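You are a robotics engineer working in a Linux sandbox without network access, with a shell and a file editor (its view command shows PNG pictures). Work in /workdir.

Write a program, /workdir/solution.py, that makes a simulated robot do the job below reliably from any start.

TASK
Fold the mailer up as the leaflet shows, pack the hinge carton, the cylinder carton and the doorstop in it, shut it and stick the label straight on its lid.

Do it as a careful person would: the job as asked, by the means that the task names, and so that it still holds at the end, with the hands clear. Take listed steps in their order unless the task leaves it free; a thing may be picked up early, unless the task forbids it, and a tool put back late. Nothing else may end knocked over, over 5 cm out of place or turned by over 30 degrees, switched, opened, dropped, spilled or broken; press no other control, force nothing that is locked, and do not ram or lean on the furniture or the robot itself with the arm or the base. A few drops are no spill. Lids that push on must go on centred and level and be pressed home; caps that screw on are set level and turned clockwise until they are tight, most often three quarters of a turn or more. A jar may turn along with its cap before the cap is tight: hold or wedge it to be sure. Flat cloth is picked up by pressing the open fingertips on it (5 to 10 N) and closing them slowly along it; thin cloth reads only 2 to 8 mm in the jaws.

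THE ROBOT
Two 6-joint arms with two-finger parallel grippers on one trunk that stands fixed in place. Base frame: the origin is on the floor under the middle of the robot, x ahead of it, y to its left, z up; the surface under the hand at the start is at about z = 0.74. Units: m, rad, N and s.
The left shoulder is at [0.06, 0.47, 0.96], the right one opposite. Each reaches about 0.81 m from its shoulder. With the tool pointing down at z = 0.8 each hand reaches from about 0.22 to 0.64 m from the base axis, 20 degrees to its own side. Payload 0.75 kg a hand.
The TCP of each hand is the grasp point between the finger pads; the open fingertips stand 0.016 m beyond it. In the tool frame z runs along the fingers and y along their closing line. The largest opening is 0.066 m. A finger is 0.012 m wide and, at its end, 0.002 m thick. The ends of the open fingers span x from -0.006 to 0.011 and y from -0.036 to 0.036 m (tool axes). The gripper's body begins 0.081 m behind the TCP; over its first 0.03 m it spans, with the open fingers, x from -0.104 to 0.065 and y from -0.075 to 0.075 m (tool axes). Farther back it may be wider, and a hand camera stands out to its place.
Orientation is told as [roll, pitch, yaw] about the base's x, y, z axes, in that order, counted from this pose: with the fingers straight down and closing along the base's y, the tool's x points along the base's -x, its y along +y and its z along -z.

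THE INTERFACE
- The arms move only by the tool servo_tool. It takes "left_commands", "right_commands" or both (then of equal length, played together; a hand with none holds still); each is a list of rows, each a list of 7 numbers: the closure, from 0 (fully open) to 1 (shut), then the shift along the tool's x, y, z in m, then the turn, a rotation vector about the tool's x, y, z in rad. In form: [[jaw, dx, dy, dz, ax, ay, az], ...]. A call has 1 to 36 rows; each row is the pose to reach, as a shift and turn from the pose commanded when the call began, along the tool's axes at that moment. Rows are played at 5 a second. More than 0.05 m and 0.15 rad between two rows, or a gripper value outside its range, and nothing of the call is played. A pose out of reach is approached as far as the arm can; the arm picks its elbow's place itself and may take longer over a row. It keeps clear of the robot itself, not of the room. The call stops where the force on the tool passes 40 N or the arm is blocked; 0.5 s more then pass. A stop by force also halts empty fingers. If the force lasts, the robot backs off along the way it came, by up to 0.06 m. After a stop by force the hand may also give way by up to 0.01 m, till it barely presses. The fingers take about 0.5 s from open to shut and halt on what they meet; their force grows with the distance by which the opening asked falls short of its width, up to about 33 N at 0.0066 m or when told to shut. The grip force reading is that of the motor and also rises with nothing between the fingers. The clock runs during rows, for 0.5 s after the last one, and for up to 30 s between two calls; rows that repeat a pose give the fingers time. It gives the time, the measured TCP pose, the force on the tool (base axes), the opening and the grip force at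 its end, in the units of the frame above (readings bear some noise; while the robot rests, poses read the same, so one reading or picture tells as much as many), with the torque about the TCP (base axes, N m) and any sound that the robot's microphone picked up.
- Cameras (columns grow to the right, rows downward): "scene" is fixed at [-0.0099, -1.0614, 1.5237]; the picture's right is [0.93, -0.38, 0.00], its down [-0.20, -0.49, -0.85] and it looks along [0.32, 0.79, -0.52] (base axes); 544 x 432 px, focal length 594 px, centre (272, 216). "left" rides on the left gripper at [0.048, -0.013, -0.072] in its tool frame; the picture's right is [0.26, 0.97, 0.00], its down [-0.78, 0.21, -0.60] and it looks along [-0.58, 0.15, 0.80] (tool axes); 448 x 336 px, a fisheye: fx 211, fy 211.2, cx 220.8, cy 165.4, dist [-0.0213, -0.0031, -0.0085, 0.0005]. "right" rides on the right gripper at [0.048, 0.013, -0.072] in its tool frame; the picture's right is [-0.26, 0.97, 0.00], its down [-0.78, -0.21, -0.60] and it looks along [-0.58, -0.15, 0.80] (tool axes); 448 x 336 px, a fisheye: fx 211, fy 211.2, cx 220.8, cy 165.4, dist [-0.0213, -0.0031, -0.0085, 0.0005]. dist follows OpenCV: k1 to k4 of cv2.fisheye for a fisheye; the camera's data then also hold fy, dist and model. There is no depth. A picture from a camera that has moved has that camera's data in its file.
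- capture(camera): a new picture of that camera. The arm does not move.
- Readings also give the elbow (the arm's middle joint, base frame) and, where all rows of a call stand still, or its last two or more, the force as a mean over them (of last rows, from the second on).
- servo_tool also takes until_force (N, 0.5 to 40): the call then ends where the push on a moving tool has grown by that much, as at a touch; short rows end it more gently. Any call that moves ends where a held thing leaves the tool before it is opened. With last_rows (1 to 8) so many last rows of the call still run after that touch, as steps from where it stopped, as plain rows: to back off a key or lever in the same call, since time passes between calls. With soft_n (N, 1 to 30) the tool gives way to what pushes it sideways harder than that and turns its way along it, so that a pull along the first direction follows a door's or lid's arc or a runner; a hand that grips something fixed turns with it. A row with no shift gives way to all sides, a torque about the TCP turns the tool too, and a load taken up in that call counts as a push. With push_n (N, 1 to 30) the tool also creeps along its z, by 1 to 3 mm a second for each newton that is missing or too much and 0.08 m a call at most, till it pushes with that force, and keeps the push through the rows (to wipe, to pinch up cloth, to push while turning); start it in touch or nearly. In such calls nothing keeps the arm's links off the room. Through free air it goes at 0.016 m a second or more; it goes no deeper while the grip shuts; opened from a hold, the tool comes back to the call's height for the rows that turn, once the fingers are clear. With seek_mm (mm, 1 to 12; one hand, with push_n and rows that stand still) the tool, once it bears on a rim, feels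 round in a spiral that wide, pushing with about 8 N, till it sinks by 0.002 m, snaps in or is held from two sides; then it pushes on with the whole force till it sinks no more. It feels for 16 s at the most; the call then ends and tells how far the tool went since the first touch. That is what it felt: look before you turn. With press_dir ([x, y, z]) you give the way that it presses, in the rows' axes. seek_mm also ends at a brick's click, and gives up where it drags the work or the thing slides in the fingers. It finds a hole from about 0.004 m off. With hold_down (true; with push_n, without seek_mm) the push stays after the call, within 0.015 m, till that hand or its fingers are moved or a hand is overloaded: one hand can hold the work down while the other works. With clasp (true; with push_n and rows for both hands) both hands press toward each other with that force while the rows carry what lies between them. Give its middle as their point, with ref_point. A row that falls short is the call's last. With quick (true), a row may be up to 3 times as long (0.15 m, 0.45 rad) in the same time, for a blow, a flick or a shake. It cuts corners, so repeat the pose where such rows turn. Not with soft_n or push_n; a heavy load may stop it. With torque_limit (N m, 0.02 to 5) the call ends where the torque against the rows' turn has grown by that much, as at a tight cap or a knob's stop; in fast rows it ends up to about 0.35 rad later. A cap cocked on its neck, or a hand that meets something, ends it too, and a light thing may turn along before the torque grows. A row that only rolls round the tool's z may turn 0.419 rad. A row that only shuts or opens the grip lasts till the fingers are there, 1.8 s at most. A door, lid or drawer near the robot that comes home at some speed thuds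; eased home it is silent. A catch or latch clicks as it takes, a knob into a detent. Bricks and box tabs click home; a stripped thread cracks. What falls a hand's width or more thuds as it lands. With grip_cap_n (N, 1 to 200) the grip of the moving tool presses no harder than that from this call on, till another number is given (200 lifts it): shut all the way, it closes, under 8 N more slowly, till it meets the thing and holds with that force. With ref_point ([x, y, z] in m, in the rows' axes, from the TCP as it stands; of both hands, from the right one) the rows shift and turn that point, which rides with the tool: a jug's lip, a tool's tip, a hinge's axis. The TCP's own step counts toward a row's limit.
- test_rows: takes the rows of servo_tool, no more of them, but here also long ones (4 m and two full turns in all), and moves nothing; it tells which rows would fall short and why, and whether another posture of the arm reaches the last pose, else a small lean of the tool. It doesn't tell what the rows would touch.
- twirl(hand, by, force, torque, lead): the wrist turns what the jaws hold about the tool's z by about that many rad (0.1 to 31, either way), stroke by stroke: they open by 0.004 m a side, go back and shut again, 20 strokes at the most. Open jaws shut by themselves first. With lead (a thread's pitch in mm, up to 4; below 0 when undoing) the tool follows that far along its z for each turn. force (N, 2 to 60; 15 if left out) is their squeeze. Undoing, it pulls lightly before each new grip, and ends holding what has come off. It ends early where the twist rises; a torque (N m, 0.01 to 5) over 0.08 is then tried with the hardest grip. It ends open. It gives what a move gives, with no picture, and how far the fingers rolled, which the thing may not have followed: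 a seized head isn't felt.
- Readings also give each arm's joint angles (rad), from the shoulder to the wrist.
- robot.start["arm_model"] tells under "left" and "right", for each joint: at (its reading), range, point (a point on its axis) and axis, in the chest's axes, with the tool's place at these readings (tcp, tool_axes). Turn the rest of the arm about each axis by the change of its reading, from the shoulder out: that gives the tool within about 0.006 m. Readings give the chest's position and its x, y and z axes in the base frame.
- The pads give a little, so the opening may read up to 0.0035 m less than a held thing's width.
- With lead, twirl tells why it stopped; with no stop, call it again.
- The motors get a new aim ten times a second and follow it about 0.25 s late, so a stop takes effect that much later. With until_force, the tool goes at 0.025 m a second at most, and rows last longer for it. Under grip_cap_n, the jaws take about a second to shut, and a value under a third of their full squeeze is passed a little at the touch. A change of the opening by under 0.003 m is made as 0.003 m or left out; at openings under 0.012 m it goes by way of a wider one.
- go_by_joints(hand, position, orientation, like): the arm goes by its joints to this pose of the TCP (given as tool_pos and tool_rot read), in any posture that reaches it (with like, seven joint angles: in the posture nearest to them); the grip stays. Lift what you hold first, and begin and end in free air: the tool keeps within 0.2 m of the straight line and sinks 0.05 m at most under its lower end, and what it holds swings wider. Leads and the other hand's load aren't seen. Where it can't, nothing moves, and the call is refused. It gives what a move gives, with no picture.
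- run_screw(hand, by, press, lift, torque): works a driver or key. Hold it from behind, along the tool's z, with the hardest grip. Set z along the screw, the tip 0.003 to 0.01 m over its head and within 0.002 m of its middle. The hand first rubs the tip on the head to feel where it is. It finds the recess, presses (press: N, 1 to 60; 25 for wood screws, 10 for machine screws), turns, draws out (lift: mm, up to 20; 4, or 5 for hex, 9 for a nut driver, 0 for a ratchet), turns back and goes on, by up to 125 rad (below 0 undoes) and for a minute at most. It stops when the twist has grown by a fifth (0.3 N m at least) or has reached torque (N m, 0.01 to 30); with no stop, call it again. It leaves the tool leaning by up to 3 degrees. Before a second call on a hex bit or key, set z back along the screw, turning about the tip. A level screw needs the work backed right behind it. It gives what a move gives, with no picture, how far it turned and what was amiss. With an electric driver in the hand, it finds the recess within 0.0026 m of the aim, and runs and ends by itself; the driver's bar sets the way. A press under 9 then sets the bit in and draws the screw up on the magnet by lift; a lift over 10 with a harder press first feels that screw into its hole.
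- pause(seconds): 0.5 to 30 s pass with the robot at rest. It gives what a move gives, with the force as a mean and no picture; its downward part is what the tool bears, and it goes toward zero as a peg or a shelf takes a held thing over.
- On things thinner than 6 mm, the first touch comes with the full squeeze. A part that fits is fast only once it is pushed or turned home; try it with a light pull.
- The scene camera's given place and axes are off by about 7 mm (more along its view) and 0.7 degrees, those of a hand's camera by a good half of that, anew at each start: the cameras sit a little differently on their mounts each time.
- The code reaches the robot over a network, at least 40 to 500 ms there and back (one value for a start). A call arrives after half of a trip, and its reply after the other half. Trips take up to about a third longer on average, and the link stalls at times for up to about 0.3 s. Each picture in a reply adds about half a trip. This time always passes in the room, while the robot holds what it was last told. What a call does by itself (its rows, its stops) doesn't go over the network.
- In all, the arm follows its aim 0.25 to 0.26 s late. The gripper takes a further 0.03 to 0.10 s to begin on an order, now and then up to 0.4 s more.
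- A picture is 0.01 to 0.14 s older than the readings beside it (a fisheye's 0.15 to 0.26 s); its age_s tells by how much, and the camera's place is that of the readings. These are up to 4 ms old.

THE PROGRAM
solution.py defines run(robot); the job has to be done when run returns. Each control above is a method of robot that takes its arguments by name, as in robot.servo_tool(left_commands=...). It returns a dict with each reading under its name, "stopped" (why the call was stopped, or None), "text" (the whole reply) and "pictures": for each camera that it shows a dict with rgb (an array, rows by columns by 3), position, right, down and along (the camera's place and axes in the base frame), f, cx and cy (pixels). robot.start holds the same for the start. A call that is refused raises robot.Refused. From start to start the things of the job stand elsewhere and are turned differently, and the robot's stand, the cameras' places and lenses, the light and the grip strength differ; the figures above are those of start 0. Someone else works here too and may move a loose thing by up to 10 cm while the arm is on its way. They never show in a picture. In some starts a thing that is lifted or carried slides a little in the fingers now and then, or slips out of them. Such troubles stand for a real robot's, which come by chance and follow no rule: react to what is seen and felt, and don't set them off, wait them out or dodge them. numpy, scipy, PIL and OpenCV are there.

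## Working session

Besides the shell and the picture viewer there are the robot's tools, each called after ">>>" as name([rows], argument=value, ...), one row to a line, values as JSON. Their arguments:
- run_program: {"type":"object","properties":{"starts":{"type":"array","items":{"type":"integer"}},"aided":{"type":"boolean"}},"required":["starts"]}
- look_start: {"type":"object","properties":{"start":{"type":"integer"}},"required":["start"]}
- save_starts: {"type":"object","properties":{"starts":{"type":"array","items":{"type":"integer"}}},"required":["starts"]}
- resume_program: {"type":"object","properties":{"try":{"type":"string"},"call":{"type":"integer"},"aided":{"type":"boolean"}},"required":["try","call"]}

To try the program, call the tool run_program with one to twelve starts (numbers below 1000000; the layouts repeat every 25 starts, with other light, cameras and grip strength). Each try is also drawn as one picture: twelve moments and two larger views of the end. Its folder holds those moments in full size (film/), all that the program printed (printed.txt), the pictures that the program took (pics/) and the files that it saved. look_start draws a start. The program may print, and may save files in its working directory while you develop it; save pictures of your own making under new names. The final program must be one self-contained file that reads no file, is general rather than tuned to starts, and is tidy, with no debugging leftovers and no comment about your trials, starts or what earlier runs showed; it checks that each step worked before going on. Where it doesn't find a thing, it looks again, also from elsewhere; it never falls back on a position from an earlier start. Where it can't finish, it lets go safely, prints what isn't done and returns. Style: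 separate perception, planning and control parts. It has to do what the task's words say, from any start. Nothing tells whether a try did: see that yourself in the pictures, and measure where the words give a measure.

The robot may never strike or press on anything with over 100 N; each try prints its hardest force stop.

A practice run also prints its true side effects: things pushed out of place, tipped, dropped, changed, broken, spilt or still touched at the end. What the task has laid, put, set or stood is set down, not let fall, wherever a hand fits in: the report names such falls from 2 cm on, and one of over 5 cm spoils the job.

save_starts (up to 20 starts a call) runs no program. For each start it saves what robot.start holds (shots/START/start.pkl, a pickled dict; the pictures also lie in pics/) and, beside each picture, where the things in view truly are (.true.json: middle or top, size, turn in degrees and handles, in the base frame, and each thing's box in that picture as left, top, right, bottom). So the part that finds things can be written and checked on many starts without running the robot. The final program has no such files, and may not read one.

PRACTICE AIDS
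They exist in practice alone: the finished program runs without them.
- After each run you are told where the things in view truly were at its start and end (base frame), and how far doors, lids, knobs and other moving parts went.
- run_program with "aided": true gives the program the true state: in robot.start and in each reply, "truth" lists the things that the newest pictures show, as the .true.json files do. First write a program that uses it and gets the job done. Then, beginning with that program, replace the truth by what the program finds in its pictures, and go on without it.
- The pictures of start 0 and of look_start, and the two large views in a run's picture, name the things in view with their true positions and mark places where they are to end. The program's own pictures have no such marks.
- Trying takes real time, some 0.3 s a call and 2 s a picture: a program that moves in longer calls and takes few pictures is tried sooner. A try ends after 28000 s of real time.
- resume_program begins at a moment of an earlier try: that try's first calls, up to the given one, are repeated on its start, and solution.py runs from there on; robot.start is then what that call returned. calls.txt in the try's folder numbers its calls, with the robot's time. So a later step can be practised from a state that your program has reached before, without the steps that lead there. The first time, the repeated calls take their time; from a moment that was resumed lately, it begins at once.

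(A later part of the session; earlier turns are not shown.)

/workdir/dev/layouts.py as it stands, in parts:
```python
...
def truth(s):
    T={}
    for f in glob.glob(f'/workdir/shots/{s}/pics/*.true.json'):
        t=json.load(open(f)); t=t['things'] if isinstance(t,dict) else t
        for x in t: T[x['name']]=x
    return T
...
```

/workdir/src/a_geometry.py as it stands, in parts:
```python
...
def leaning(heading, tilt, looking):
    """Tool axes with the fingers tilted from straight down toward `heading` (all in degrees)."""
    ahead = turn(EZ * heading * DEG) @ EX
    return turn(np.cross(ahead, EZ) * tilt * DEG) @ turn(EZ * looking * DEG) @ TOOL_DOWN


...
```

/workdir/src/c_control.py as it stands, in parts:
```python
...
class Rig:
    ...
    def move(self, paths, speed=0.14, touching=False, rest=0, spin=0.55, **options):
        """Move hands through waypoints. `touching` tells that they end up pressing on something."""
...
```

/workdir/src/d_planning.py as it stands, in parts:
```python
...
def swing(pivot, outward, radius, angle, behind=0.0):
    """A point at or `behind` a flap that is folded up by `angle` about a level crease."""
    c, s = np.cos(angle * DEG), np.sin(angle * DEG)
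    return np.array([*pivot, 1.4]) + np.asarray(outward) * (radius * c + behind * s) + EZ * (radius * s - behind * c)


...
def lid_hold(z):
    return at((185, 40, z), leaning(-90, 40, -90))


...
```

>>> resume_program(try="007_start21", call=16, aided=true)

```text
start 21: the program ran to its end; ended at 49 s after 25 calls; force stops 0; side effects: order box right inner is still touched; picture: runs/016_start21/film.png
truly, at the start (base frame, m): mailer middle [0.353, -0.014, 0.741], turned -85.0 degrees; hinge carton middle [0.369, 0.321, 0.749], turned 62.0 degrees; mailer inside top [0.357, -0.014, 0.743], turned -85.0 degrees; cylinder carton middle [0.471, 0.327, 0.75], turned -37.0 degrees; doorstop middle [0.607, 0.208, 0.75], turned -28.0 degrees; label middle [0.446, -0.392, 0.815], turned -84.0 degrees; mailer right outer wall middle [0.365, -0.149, 0.741], turned to 0.0 degrees (shut 90.0, open 0.0); mailer right front ear middle [0.272, -0.149, 0.741], turned to -0.0 degrees (shut 90.0, open 0.0); mailer right wall top middle [0.368, -0.184, 0.741], turned to 0.0 degrees (shut 90.0, open 0.0); mailer front wall middle [0.26, -0.023, 0.741], turned to 0.0 degrees (shut 90.0, open 0.0); mailer right back ear middle [0.455, -0.133, 0.741], turned to 0.0 degrees (shut 90.0, open 0.0); mailer right inner wall middle [0.371, -0.218, 0.741], turned to 0.0 degrees (shut 90.0, open 0.0); mailer back wall middle [0.445, -0.006, 0.741], turned to -0.0 degrees (shut 90.0, open 0.0); mailer left outer wall middle [0.341, 0.12, 0.741], turned to 0.0 degrees (shut 90.0, open 0.0); mailer left front ear middle [0.25, 0.104, 0.741], turned to -0.0 degrees (shut 90.0, open 0.0); mailer right lid wing middle [0.547, -0.113, 0.741], turned to 0.0 degrees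 (shut 90.0, open 0.0)
truly, at the end (base frame, m): mailer middle [0.357, -0.009, 0.742], turned -86.0 degrees; hinge carton middle [0.369, 0.321, 0.749], turned 62.0 degrees; mailer inside top [0.361, -0.009, 0.743], turned -86.0 degrees; cylinder carton middle [0.471, 0.327, 0.75], turned -37.0 degrees; doorstop middle [0.607, 0.208, 0.75], turned -28.0 degrees; label middle [0.446, -0.392, 0.815], turned -84.0 degrees; mailer right inner wall middle [0.371, -0.213, 0.741], turned to 0.1 degrees (shut 90.0, open 0.0); mailer right wall top middle [0.369, -0.179, 0.741], turned to -0.1 degrees (shut 90.0, open 0.0); mailer left lid wing middle [0.534, 0.119, 0.743], turned to 4.8 degrees (shut 90.0, open 0.0); mailer right outer wall middle [0.366, -0.144, 0.742], turned to -0.0 degrees (shut 90.0, open 0.0); mailer left back ear middle [0.439, 0.124, 0.742], turned to 0.0 degrees (shut 90.0, open 0.0); mailer right back ear middle [0.457, -0.13, 0.742], turned to 0.0 degrees (shut 90.0, open 0.0); mailer right front ear middle [0.274, -0.143, 0.742], turned to 0.0 degrees (shut 90.0, open 0.0); mailer lid middle [0.541, 0.004, 0.742], turned to 0.0 degrees (shut 90.0, open 0.0); mailer tuck flap middle [0.628, 0.01, 0.742], turned to 0.0 degrees (shut 90.0, open 0.0); mailer back wall middle [0.45, -0.003, 0.742], turned to -0.0 degrees (shut 90.0, open 0.0)
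truly, parts that move: mailer right outer wall turns from 90 (shut) to 0 (open) degrees: 0 at the start, 0 to 0 on the way, -0 at the end; mailer right front ear turns from 90 (shut) to 0 (open) degrees: -0 at the start, -0 to -0 on the way, 0 at the end; mailer right wall top turns from 90 (shut) to 0 (open) degrees: 0 at the start, -0.1 to 0 on the way, -0.1 at the end; mailer front wall turns from 90 (shut) to 0 (open) degrees: 0 at the start, 0 to 0 on the way, 0 at the end; mailer right back ear turns from 90 (shut) to 0 (open) degrees: 0 at the start, 0 to 0 on the way, 0 at the end; mailer right inner wall turns from 90 (shut) to 0 (open) degrees: 0 at the start, 0 to 0.1 on the way, 0.1 at the end; mailer back wall turns from 90 (shut) to 0 (open) degrees: -0 at the start, -0 to -0 on the way, -0 at the end; mailer left outer wall turns from 90 (shut) to 0 (open) degrees: 0 at the start, 0 to 0 on the way, -0 at the end
see left 0.90 [358.2  -8.7   5.6]  | TRUE mailer [0.354, -0.012, 0.742] 5.0 t0 
[193.  143.7   1.7] [-15.4  13.1   4. ]
4 [193.2 144.4   1. ] r 52.4 a -0.5 mailer [0.356, -0.01, 0.742] 4.0 t0  [186.7 -39.9   5.8]
8 [193.2 144.4   3.2] r 52.4 a 2.0 mailer [0.356, -0.01, 0.742] 4.0 t0 Lwing=2 [186.7 -39.9   5.8]
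14 [193.5 143.8   8.2] r 52.2 a 7.5 mailer [0.356, -0.01, 0.742] 4.0 t0 Lwing=7 [186.7 -39.9   5.8]
22 [193.1 143.3  11.9] r 52.3 a 11.5 mailer [0.356, -0.01, 0.742] 4.0 t0 Lwing=12 [186.7 -39.9   5.8]
32 [193.9 141.4  18.9] r 52.5 a 19.5 mailer [0.356, -0.01, 0.742] 4.0 t0 Lwing=20 [187.2 -39.7   6.5]
45 [189.4 123.6  32.2] r 44.1 a 44.2 mailer [0.357, -0.01, 0.742] 4.0 t0 Lwing=5 [187.2 -39.7   6.5]
60 [190.1 114.3  42.9] r 47.2 a 61.8 mailer [0.357, -0.01, 0.742] 4.0 t0 Lwing=5 [186.8 -39.8   5.2]
72 [189.9 105.7  46. ] r 46.6 a 72.9 mailer [0.357, -0.01, 0.742] 4.0 t0 Lwing=5 [186.8 -39.8   5.2]
see left 0.67 [360.9  -4.9   4.6] left wing=33.0~7.4 | TRUE mailer [0.357, -0.009, 0.742] 4.0 t0 Lwing=5
```

```bash
cd /workdir; cat > solution.py <<'EOF'
import sys; sys.path.insert(0,'/workdir/dev')
from harness import *
def trial(rig,x,L,R,tilt,pre,step=4,end=60):
    A=leaning(-90,tilt,0); name=f'{L} wing'
    pt=lambda rad,a,low=0:at(swing((190,92),EY,rad,a)-EZ*low,A,finger=1)
    rig.move({R:[x.W(R,lid_hold(70))],L:[x.W(L,pt(67,0,-75))]})
    x.go(R,[lid_hold(11)]); x.go(R,[lid_hold(-4)],speed=.03,touching=True); x.see(L,slide=.001)
    x.go(L,[pt(67,0,-25),pt(64,0,-5)],speed=.08); x.go(L,[pt(57,0,.8),pt(53-pre,0,1.5)],speed=.02,touching=True); print('tilt',tilt,'pre',pre,x.at(L,1))
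    for a in np.arange(4,end,step):
        x.go(L,[pt(53-pre,a)],speed=.04,touching=True); p=x.at(L,1); rig.robot.capture(camera=L)
        w=rig.robot.truth[name]['now']; b=np.arctan2(p[2]-1.4,p[1]-92); r=np.hypot(p[1]-92,p[2]-1.4)
        print(f'{a}: x {p[0]:.1f} r {r:.1f} a {b/DEG:.1f} wing {w:.1f} off {r*np.sin(b-w*DEG):.2f}')
        if b/DEG-w>8: break
    x.go(L,[pt(70,60)]); x.go(R,[lid_hold(40)])
def run(robot):
    rig=restore(robot,'007','cal'); x=X(rig)
    trial(rig,x,'left','right',42,4)
    trial(rig,x,'right','left',20,4.5)
EOF
```

```text
(no output)
```

>>> resume_program(try="007_start21", call=16, aided=true)

```text
start 21: the program ran to its end; ended at 49 s after 24 calls; force stops 0; side effects: none; picture: runs/017_start21/film.png
truly, at the start (base frame, m): mailer middle [0.353, -0.014, 0.741], turned -85.0 degrees; hinge carton middle [0.369, 0.321, 0.749], turned 62.0 degrees; mailer inside top [0.357, -0.014, 0.743], turned -85.0 degrees; cylinder carton middle [0.471, 0.327, 0.75], turned -37.0 degrees; doorstop middle [0.607, 0.208, 0.75], turned -28.0 degrees; label middle [0.446, -0.392, 0.815], turned -84.0 degrees; mailer right outer wall middle [0.365, -0.149, 0.741], turned to 0.0 degrees (shut 90.0, open 0.0); mailer right front ear middle [0.272, -0.149, 0.741], turned to -0.0 degrees (shut 90.0, open 0.0); mailer right wall top middle [0.368, -0.184, 0.741], turned to 0.0 degrees (shut 90.0, open 0.0); mailer front wall middle [0.26, -0.023, 0.741], turned to 0.0 degrees (shut 90.0, open 0.0); mailer right back ear middle [0.455, -0.133, 0.741], turned to 0.0 degrees (shut 90.0, open 0.0); mailer right inner wall middle [0.371, -0.218, 0.741], turned to 0.0 degrees (shut 90.0, open 0.0); mailer back wall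 middle [0.445, -0.006, 0.741], turned to -0.0 degrees (shut 90.0, open 0.0); mailer left outer wall middle [0.341, 0.12, 0.741], turned to 0.0 degrees (shut 90.0, open 0.0); mailer left front ear middle [0.25, 0.104, 0.741], turned to -0.0 degrees (shut 90.0, open 0.0); mailer right lid wing middle [0.547, -0.113, 0.741], turned to 0.0 degrees (shut 90.0, open 0.0)
truly, at the end (base frame, m): mailer middle [0.36, -0.014, 0.742], turned -85.0 degrees; hinge carton middle [0.369, 0.321, 0.749], turned 62.0 degrees; mailer inside top [0.364, -0.013, 0.743], turned -85.0 degrees; cylinder carton middle [0.471, 0.327, 0.75], turned -37.0 degrees; doorstop middle [0.607, 0.208, 0.75], turned -28.0 degrees; label middle [0.446, -0.392, 0.815], turned -84.0 degrees; mailer lid middle [0.544, 0.001, 0.741], turned to 0.0 degrees (shut 90.0, open 0.0); mailer right lid wing middle [0.554, -0.114, 0.742], turned to 1.2 degrees (shut 90.0, open 0.0); mailer left lid wing middle [0.536, 0.116, 0.742], turned to 1.0 degrees (shut 90.0, open 0.0); mailer tuck flap middle [0.632, 0.008, 0.742], turned to 0.0 degrees (shut 90.0, open 0.0); mailer back wall middle [0.453, -0.006, 0.742], turned to -0.0 degrees (shut 90.0, open 0.0); mailer right back ear middle [0.462, -0.133, 0.742], turned to 0.0 degrees (shut 90.0, open 0.0); mailer left back ear middle [0.441, 0.121, 0.742], turned to 0.0 degrees (shut 90.0, open 0.0); mailer right outer wall middle [0.371, -0.148, 0.742], turned to 0.0 degrees (shut 90.0, open 0.0); mailer left outer wall middle [0.349, 0.121, 0.742], turned to 0.0 degrees (shut 90.0, open 0.0); mailer right wall top middle [0.374, -0.183, 0.742], turned to -0.0 degrees (shut 90.0, open 0.0)
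truly, parts that move: mailer right outer wall turns from 90 (shut) to 0 (open) degrees: 0 at the start, 0 to 0 on the way, 0 at the end; mailer right front ear turns from 90 (shut) to 0 (open) degrees: -0 at the start, -0 to -0 on the way, -0 at the end; mailer right wall top turns from 90 (shut) to 0 (open) degrees: 0 at the start, 0 to 0 on the way, -0 at the end; mailer front wall turns from 90 (shut) to 0 (open) degrees: 0 at the start, 0 to 0 on the way, 0 at the end; mailer right back ear turns from 90 (shut) to 0 (open) degrees: 0 at the start, 0 to 0 on the way, 0 at the end; mailer right inner wall turns from 90 (shut) to 0 (open) degrees: 0 at the start, 0 to 0 on the way, 0 at the end; mailer back wall turns from 90 (shut) to 0 (open) degrees: -0 at the start, -0 to -0 on the way, -0 at the end; mailer left outer wall turns from 90 (shut) to 0 (open) degrees: 0 at the start, 0 to 0 on the way, 0 at the end
see left 0.93 [359.3  -7.9   5.7]  | TRUE mailer [0.355, -0.013, 0.742] 5.0 t0 
tilt 42 pre 4 [192.5 143.9   1.3]
4: x 191.4 r 52.1 a 0.6 wing 0.0 off 0.54
8: x 191.6 r 50.7 a 5.1 wing 1.0 off 3.63
12: x 189.9 r 47.4 a 12.5 wing 1.0 off 9.42
see right 0.83 [362.2  -9.2   5.4]  | TRUE mailer [0.359, -0.013, 0.742] 4.0 t0 Lwing=1
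tilt 20 pre 4.5 [ 192.  -145.5    0.7]
4: x 192.5 r 237.6 a 180.0 wing 0.9 off 3.87
```

```bash
cd /workdir; cat > solution.py <<'EOF'
import sys; sys.path.insert(0,'/workdir/dev')
from harness import *
def trial(rig,x,L,R,tilt,pre,gain,step=4,end=64):
    name=f'{L} wing'
    pt=lambda rad,a,low=0:at(swing((185,92),EY,rad,a)-EZ*low,leaning(-90,tilt+gain*a,0),finger=1)
    rig.move({R:[x.W(R,lid_hold(70))],L:[x.W(L,pt(67,0,-75))]})
    x.go(R,[lid_hold(11)]); x.go(R,[lid_hold(-4)],speed=.03,touching=True); x.see(L,slide=.001)
    x.go(L,[pt(67,0,-25),pt(64,0,-5)],speed=.08); x.go(L,[pt(57,0,1.8),pt(53-pre,0,2.5)],speed=.02,touching=True); print('tilt',tilt,'pre',pre,x.at(L,1))
    for a in np.arange(2,end,step):
        x.go(L,[pt(53-pre,a)],speed=.04,touching=True); p=abs(x.at(L,1)); rig.robot.capture(camera=L)
        w=rig.robot.truth[name]['now']; b=np.arctan2(p[2]-1.4,p[1]-92); r=np.hypot(p[1]-92,p[2]-1.4)
        print(f'{a}: x {p[0]:.1f} r {r:.1f} a {b/DEG:.1f} wing {w:.1f} off {r*np.sin(b-w*DEG):.2f}')
        if b/DEG-w>8: break
    x.go(L,[pt(70,60)]); x.go(R,[lid_hold(40)])
def run(robot):
    rig=restore(robot,'007','cal'); x=X(rig)
    trial(rig,x,'left','right',8,5,.3)
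    trial(rig,x,'right','left',20,5,0)
EOF
```

```text
(no output)
```

>>> resume_program(try="007_start21", call=16, aided=true)

```text
start 21: the program ran to its end; ended at 53 s after 34 calls; force stops 0; side effects: none; picture: runs/018_start21/film.png
truly, at the start (base frame, m): mailer middle [0.353, -0.014, 0.741], turned -85.0 degrees; hinge carton middle [0.369, 0.321, 0.749], turned 62.0 degrees; mailer inside top [0.357, -0.014, 0.743], turned -85.0 degrees; cylinder carton middle [0.471, 0.327, 0.75], turned -37.0 degrees; doorstop middle [0.607, 0.208, 0.75], turned -28.0 degrees; label middle [0.446, -0.392, 0.815], turned -84.0 degrees; mailer right outer wall middle [0.365, -0.149, 0.741], turned to 0.0 degrees (shut 90.0, open 0.0); mailer right front ear middle [0.272, -0.149, 0.741], turned to -0.0 degrees (shut 90.0, open 0.0); mailer right wall top middle [0.368, -0.184, 0.741], turned to 0.0 degrees (shut 90.0, open 0.0); mailer front wall middle [0.26, -0.023, 0.741], turned to 0.0 degrees (shut 90.0, open 0.0); mailer right back ear middle [0.455, -0.133, 0.741], turned to 0.0 degrees (shut 90.0, open 0.0); mailer right inner wall middle [0.371, -0.218, 0.741], turned to 0.0 degrees (shut 90.0, open 0.0); mailer back wall middle [0.445, -0.006, 0.741], turned to -0.0 degrees (shut 90.0, open 0.0); mailer left outer wall middle [0.341, 0.12, 0.741], turned to 0.0 degrees (shut 90.0, open 0.0); mailer left front ear middle [0.25, 0.104, 0.741], turned to -0.0 degrees (shut 90.0, open 0.0); mailer right lid wing middle [0.547, -0.113, 0.741], turned to 0.0 degrees (shut 90.0, open 0.0)
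truly, at the end (base frame, m): mailer middle [0.36, -0.015, 0.742], turned -85.0 degrees; hinge carton middle [0.369, 0.321, 0.749], turned 62.0 degrees; mailer inside top [0.364, -0.015, 0.743], turned -85.0 degrees; cylinder carton middle [0.471, 0.327, 0.75], turned -37.0 degrees; doorstop middle [0.607, 0.208, 0.75], turned -28.0 degrees; label middle [0.446, -0.392, 0.815], turned -84.0 degrees; mailer lid middle [0.544, 0.002, 0.741], turned to 0.0 degrees (shut 90.0, open 0.0); mailer left lid wing middle [0.534, 0.117, 0.742], turned to 0.0 degrees (shut 90.0, open 0.0); mailer right lid wing middle [0.555, -0.113, 0.742], turned to 0.3 degrees (shut 90.0, open 0.0); mailer tuck flap middle [0.631, 0.01, 0.742], turned to 0.0 degrees (shut 90.0, open 0.0); mailer back wall middle [0.453, -0.007, 0.742], turned to -0.0 degrees (shut 90.0, open 0.0); mailer right back ear middle [0.463, -0.134, 0.742], turned to 0.0 degrees (shut 90.0, open 0.0); mailer left back ear middle [0.439, 0.12, 0.742], turned to 0.0 degrees (shut 90.0, open 0.0); mailer right outer wall middle [0.373, -0.15, 0.742], turned to 0.0 degrees (shut 90.0, open 0.0); mailer left outer wall middle [0.347, 0.119, 0.742], turned to 0.0 degrees (shut 90.0, open 0.0); mailer right wall top middle [0.376, -0.185, 0.742], turned to -0.0 degrees (shut 90.0, open 0.0)
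truly, parts that move: mailer right outer wall turns from 90 (shut) to 0 (open) degrees: 0 at the start, 0 to 0 on the way, 0 at the end; mailer right front ear turns from 90 (shut) to 0 (open) degrees: -0 at the start, -0 to -0 on the way, -0 at the end; mailer right wall top turns from 90 (shut) to 0 (open) degrees: 0 at the start, 0 to 0 on the way, -0 at the end; mailer front wall turns from 90 (shut) to 0 (open) degrees: 0 at the start, 0 to 0 on the way, 0 at the end; mailer right back ear turns from 90 (shut) to 0 (open) degrees: 0 at the start, 0 to 0 on the way, 0 at the end; mailer right inner wall turns from 90 (shut) to 0 (open) degrees: 0 at the start, 0 to 0 on the way, -0 at the end; mailer back wall turns from 90 (shut) to 0 (open) degrees: -0 at the start, -0 to -0 on the way, -0 at the end; mailer left outer wall turns from 90 (shut) to 0 (open) degrees: 0 at the start, 0 to 0 on the way, 0 at the end
see left 0.90 [359.   -8.1   5.7]  | TRUE mailer [0.355, -0.013, 0.742] 5.0 t0 
tilt 8 pre 5 [188.7 144.3   0.5]
2: x 187.5 r 52.1 a -0.9 wing 0.3 off -1.09
6: x 187.6 r 52.9 a 2.0 wing 2.7 off -0.65
10: x 187.1 r 52.8 a 5.3 wing 5.9 off -0.59
14: x 187.3 r 52.7 a 7.7 wing 8.4 off -0.65
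18: x 186.2 r 49.9 a 16.2 wing 0.0 off 13.91
see right 0.88 [361.6  -9.6   5.6]  | TRUE mailer [0.359, -0.015, 0.742] 5.0 t0 
tilt 20 pre 5 [ 187.9 -146.4    0.3]
2: x 188.1 r 54.3 a -0.3 wing 1.3 off -1.47
6: x 188.4 r 54.1 a 4.3 wing 5.2 off -0.81
10: x 187.7 r 54.1 a 5.4 wing 7.2 off -1.67
14: x 184.6 r 47.7 a 11.3 wing 0.3 off 9.08
```

```bash
cd /workdir && ls && ls src dev && cat src/a_geometry.py
```

```text
dev
pics
runs
shots
solution.py
src
start0
tmp
dev:
__pycache__
cam.py
check.py
errfit.py
flatfit.py
half.npy
harness.py
kin0.py
layouts.py
mosaic.py

src:
a_geometry.py
b_perception.py
c_control.py
d_planning.py
"""Fold a roll-end mailer, pack three things in it, shut it and stick a label on its lid.

Parts: geometry (arms, cameras, the card), perception, control, planning, and the job itself.
Lengths are in metres and angles in radians, unless a name or a comment says mm or degrees.
"""
import cv2
import numpy as np
from scipy.ndimage import gaussian_filter, map_coordinates
from scipy.spatial.transform import Rotation

# ======================================================================================
# Geometry
# ======================================================================================

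HANDS = ("left", "right")
SIDE = {"left": 1, "right": -1}
OTHER = {"left": "right", "right": "left"}
EX, EY, EZ = np.eye(3)
MM, DEG = 0.001, np.pi / 180
TABLE_Z = 0.74
TOOL_DOWN = np.diag([-1.0, 1.0, -1.0])
TIP = np.array([5.0, 0.0, 16.0]) * MM       # the point between the fingertips, from the TCP
MAX_OPENING = 0.066


class Setback(Exception):
    """A step that could not be done."""


def unit(v):
    v = np.asarray(v, float)
    return v / (np.linalg.norm(v, axis=-1, keepdims=True) + 1e-12)


def wrap(angle, period=2 * np.pi):
    return (angle + period / 2) % period - period / 2


def skew(v):
    return np.array([[0, -v[2], v[1]], [v[2], 0, -v[0]], [-v[1], v[0], 0]])


def turn(rotvec):
    angle = np.sqrt(rotvec[0] ** 2 + rotvec[1] ** 2 + rotvec[2] ** 2)
    if angle < 1e-9:
        return np.eye(3)
    k = skew(rotvec) / angle
    return np.eye(3) + np.sin(angle) * k + (1 - np.cos(angle)) * k @ k


def rotvec(matrix):
    return Rotation.from_matrix(matrix).as_rotvec()


class Pose:
    """A rigid transform; `a @ b` chains two, `a(points)` maps points."""

    def __init__(self, p=(0, 0, 0), R=None):
        self.p = np.array(p, float)
        self.R = np.eye(3) if R is None else np.array(R, float)

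    def __matmul__(self, other):
        return Pose(self.p + self.R @ other.p, self.R @ other.R)

    def __call__(self, points):
        return np.asarray(points, float) @ self.R.T + self.p

    def inverse(self):
        return Pose(-self.R.T @ self.p, self.R.T)

    def shifted(self, by):
        return Pose(self.p + by, self.R)

    def toward(self, other, share):
        spin = turn(rotvec(self.R.T @ other.R) * share)
        return Pose(self.p + (other.p - self.p) * share, self.R @ spin)

    def gap(self, other):
        """Distance and angle to another pose."""
        return np.linalg.norm(other.p - self.p), np.linalg.norm(rotvec(self.R.T @ other.R))


class Hold(Pose):
    """A pose of the point between a gripper's fingertips, and the opening between them."""

    def __init__(self, pose, opening):
        super().__init__(pose.p, pose.R)
        self.opening = opening

    def moved(self, transform):
        return Hold(transform @ self, self.opening)

    def shifted(self, by):
        return Hold(super().shifted(by), self.opening)

    def backed(self, by):
        return self.shifted(-self.R[:, 2] * by)

    def opened(self, opening):
        return Hold(self, opening)

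    def toward(self, other, share):
        return Hold(super().toward(other, share), self.opening + (other.opening - self.opening) * share)

    def sided(self, hand):
        """A hold given for the left hand, for either hand."""
        flip = np.array([1, SIDE[hand], 1])
        return Hold(Pose(self.p * flip, self.R * np.outer(flip, flip)), self.opening)


def about(point, spin):
    """The transform that turns by a rotation vector about a point."""
    R = turn(spin)
    return Pose(point - R @ point, R)


def on_table(x, y, yaw):
    return Pose((x, y, TABLE_Z), turn(EZ * yaw))


def tool_axes(pointing, looking):
    """Tool axes with the fingers along `pointing` and the camera facing nearest to `looking`."""
    z = unit(pointing)
    x = -unit(looking - z * (z @ looking))
    return np.column_stack([x, np.cross(z, x), z])


def leaning(heading, tilt, looking):
    """Tool axes with the fingers tilted from straight down toward `heading` (all in degrees)."""
    ahead = turn(EZ * heading * DEG) @ EX
    return turn(np.cross(ahead, EZ) * tilt * DEG) @ turn(EZ * looking * DEG) @ TOOL_DOWN


class Kinematics:
    """The six joints of one arm, from the robot's own description of it."""

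    JOINTS = [0, 1, 3, 4, 5, 6]

    def __init__(self, model, chest):
        pick = lambda key: np.array(model[key], float)[self.JOINTS]
        self.home, self.limits = pick("at"), pick("range")
        self.points, self.axes = pick("point") + chest, unit(pick("axis"))
        axes = Rotation.from_matrix(np.array(model["tool_axes"]).T).as_matrix()
        self.tool = Pose(np.array(model["tcp"]) + chest, axes)

    def chain(self, q):
        """The TCP's pose, and a point and the axis of each joint."""
        R, t = np.eye(3), np.zeros(3)
        points, axes = np.empty((6, 3)), np.empty((6, 3))
        for i in range(6):
            points[i], axes[i] = R @ self.points[i] + t, R @ self.axes[i]
            R = R @ turn(self.axes[i] * (q[i] - self.home[i]))
            t = points[i] - R @ self.points[i]
        return Pose(t, R) @ self.tool, points, axes

    def forward(self, q):
        return self.chain(q)[0]

    def jacobian(self, q, point=None):
        pose, points, axes = self.chain(q)
        point = pose.p if point is None else point
        return np.vstack([np.cross(axes, point - points).T, axes.T])

    def inverse(self, goal, q):
        """The joint angles near q that reach a pose, or None."""
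        q = np.array(q, float)
        for _ in range(40):
            pose, points, axes = self.chain(q)
            error = np.r_[goal.p - pose.p, rotvec(goal.R @ pose.R.T)]
            if np.abs(error).max() < 5e-5:
                return q
            J = np.vstack([np.cross(axes, pose.p - points).T, axes.T])
            step = np.linalg.solve(J.T @ J + 1e-5 * np.eye(6), J.T @ error)
            q = np.clip(q + step * min(1, 0.5 / np.abs(step).max()), *self.limits.T)
        return None


class Lens:
    """A pinhole or fisheye camera model; points and rays are in the camera's axes."""

    def __init__(self, data):
        self.focal = np.array([data["f"], data.get("fy", data["f"])], float)
        self.centre = np.array([data["cx"], data["cy"]], float)
        self.dist = np.array(data["dist"], float) if data.get("model") == "fisheye" else None

    def _stretch(self, angle):
        a2 = angle * angle
        return 1 + a2 * (self.dist[0] + a2 * (self.dist[1] + a2 * (self.dist[2] + a2 * self.dist[3])))

    def project(self, points):
        xy, z = points[..., :2], points[..., 2:]
        if self.dist is None:
            return self.centre + self.focal * xy / np.maximum(z, 1e-3)
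        radius = np.linalg.norm(xy, axis=-1, keepdims=True) + 1e-12
        angle = np.arctan2(radius, z)
        return self.centre + self.focal * xy / radius * angle * self._stretch(np.minimum(angle, 1.2))

    def rays(self, pixels):
        xy = (np.asarray(pixels, float) - self.centre) / self.focal
        if self.dist is None:
            return unit(np.concatenate([xy, np.ones_like(xy[..., :1])], -1))
        radius = np.linalg.norm(xy, axis=-1, keepdims=True) + 1e-12
        angle = radius
        for _ in range(8):
            angle = radius / self._stretch(np.minimum(angle, 1.2))
        return np.concatenate([np.sin(angle) * xy / radius, np.cos(angle)], -1)


def block(x, y, z):
    return np.array([(a, b, c) for a in x for b in y for c in z], float) * MM


def gripper_parts(opening):
    """Convex pieces of the gripper, as corner points in the frame of the fingertips."""
    parts = []
    for side in (1, -1):
        sections = (((-5, 5), 2, 0), ((-24, 14), 20, -46), ((-35, 25), 28, -68))
        finger = np.vstack([block(x, (0, side * thick), (z,)) for x, thick, z in sections])
        parts.append(finger + EY * side * opening / 2)
        parts.append(block((-28, 20), (0, side * 30), (-68, -90)) + EY * side * opening / 2)
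    parts.append(block((-40, 30), (-76, 76), (-84, -128)))
    parts.append(block((-35, 25), (-30, 30), (-128, -240)))
    parts.append(block((-110, -40), (-22, 22), (-95, -143)))
    parts.append(block((30, 60), (-25, 25), (-78, -108)))
    return parts


CARD = 2.8 * MM          # thickness of the card
HINGES = ["front", "back", "lid", "tuck"] + [
    f"{hand} {part}" for hand in HANDS
    for part in ("front ear", "back ear", "outer", "top", "inner", "wing")]


class Panel:
    """One stiff piece of the blank. It is described as it lies flat, in the mailer's frame:
    the origin under the middle of the floor, x toward the lid, y to the left."""

    def __init__(self, name, parent, hinge, outward, outline):
        self.name, self.parent = name, parent
        self.outward = np.array([*outward, 0.0])
        self.pivot = np.array([*hinge, 0.0]) * MM + EZ * CARD / 2
        self.axis = np.cross(self.outward, EZ)
        flat = np.array(outline, np.float32)
        hull = cv2.convexHull(flat, clockwise=False)[:, 0].astype(float) * MM
        along = unit(np.roll(hull, -1, 0) - hull)
        self.normals = np.column_stack([along[:, 1], -along[:, 0]])
        self.offsets = (self.normals * hull).sum(1)
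        self.corners = np.column_stack([hull, np.full(len(hull), CARD / 2)])

    def outside_by(self, flat_points):
        """How far points of the panel's plane lie outside its outline."""
        return (flat_points[..., :2] @ self.normals.T - self.offsets).max(-1)


def make_panels():
    def both(half):
        return half + [(x, -y) for x, y in half]

    panels = [
        Panel("floor", None, (0, 0), (0, 0), both([(-61.5, 103.2), (61.5, 103.2)])),
        Panel("front", "floor", (-61.5, 0), (-1, 0), both([(-61.5, 100), (-124.5, 100)])),
        Panel("back", "floor", (61.5, 0), (1, 0), both([(61.5, 100), (124.7, 100)])),
        Panel("lid", "back", (124.7, 0), (1, 0), both([(124.7, 92), (244.3, 92)])),
        Panel("tuck", "lid", (244.3, 0), (1, 0),
              both([(244.3, 87), (278, 87), (289, 84), (297, 76), (300, 65)]))]
    ear = [(65, 100), (65, 152), (68.5, 155.4), (107.4, 155.4), (120.5, 132.6), (122.8, 100)]
    wing = [(127, 92), (128, 100), (131.5, 108.5), (137.5, 116.5), (145.5, 123.7),
            (162.6, 136.3), (177.5, 145), (218.5, 145), (237, 92)]
    for hand, s in SIDE.items():
        def add(part, parent, hinge, outline):
            panels.append(Panel(f"{hand} {part}", parent, (0, s * hinge), (0, s),
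                                [(x, s * y) for x, y in outline]))

        def band(x0, y0, x1, y1):
            return [(-x0, y0), (x0, y0), (x1, y1), (-x1, y1)]

        add("front ear", "front", 100, [(-x, y) for x, y in ear])
        add("back ear", "back", 100, ear)
        add("outer", "floor", 103.2, band(62.5, 103.2, 62.5, 166.4))
        add("top", f"{hand} outer", 166.4, band(58.3, 166.4, 58.3, 173.3))
        add("inner", f"{hand} top", 173.3, band(58.3, 173.3, 55.3, 232.6))
        add("wing", "lid", 92, wing)
    return {panel.name: panel for panel in panels}


PANELS = make_panels()


class Mailer:
    """The mailer's shape: where its floor lies and how far each crease is folded."""

    def __init__(self, place, angles):
        self.place = np.array(place, float)
        self.angle = dict(angles)
        self.base = on_table(*self.place)
        self.frame = {"floor": self.base}
        for name in HINGES:
            panel = PANELS[name]
            self.frame[name] = self.frame[panel.parent] @ about(panel.pivot, panel.axis * self.angle[name])

    def folded(self, changes):
        """The same mailer with some creases at other angles (in degrees)."""
        return Mailer(self.place, {**self.angle, **{k: v * DEG for k, v in changes.items()}})

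    def degrees(self, name):
        return self.angle[name] / DEG

    def hinge(self, name):
        return self.frame[name](PANELS[name].pivot), self.frame[name].R @ PANELS[name].axis

    def corners(self, name):
        return self.frame[name](PANELS[name].corners)

    def cast(self, origin, rays):
        """For each panel (rows) and ray (columns), the distance at which the ray meets it."""
        hits = np.full((len(PANELS), len(rays)), np.inf)
        for row, (name, panel) in enumerate(PANELS.items()):
            frame = self.frame[name]
            start, way = frame.R.T @ (origin - frame.p), rays @ frame.R
            face = CARD if start[2] > CARD / 2 else 0.0
            reach = (face - start[2]) / np.where(np.abs(way[:, 2]) < 1e-9, 1e-9, way[:, 2])
            inside = (reach > 0) & (panel.outside_by(start + way * reach[:, None]) < 0)
            hits[row, inside] = reach[inside]
        return hits


def carried_by(name):
    """The creases that move a panel."""
    return [] if name == "floor" else [name] + carried_by(PANELS[name].parent)
```

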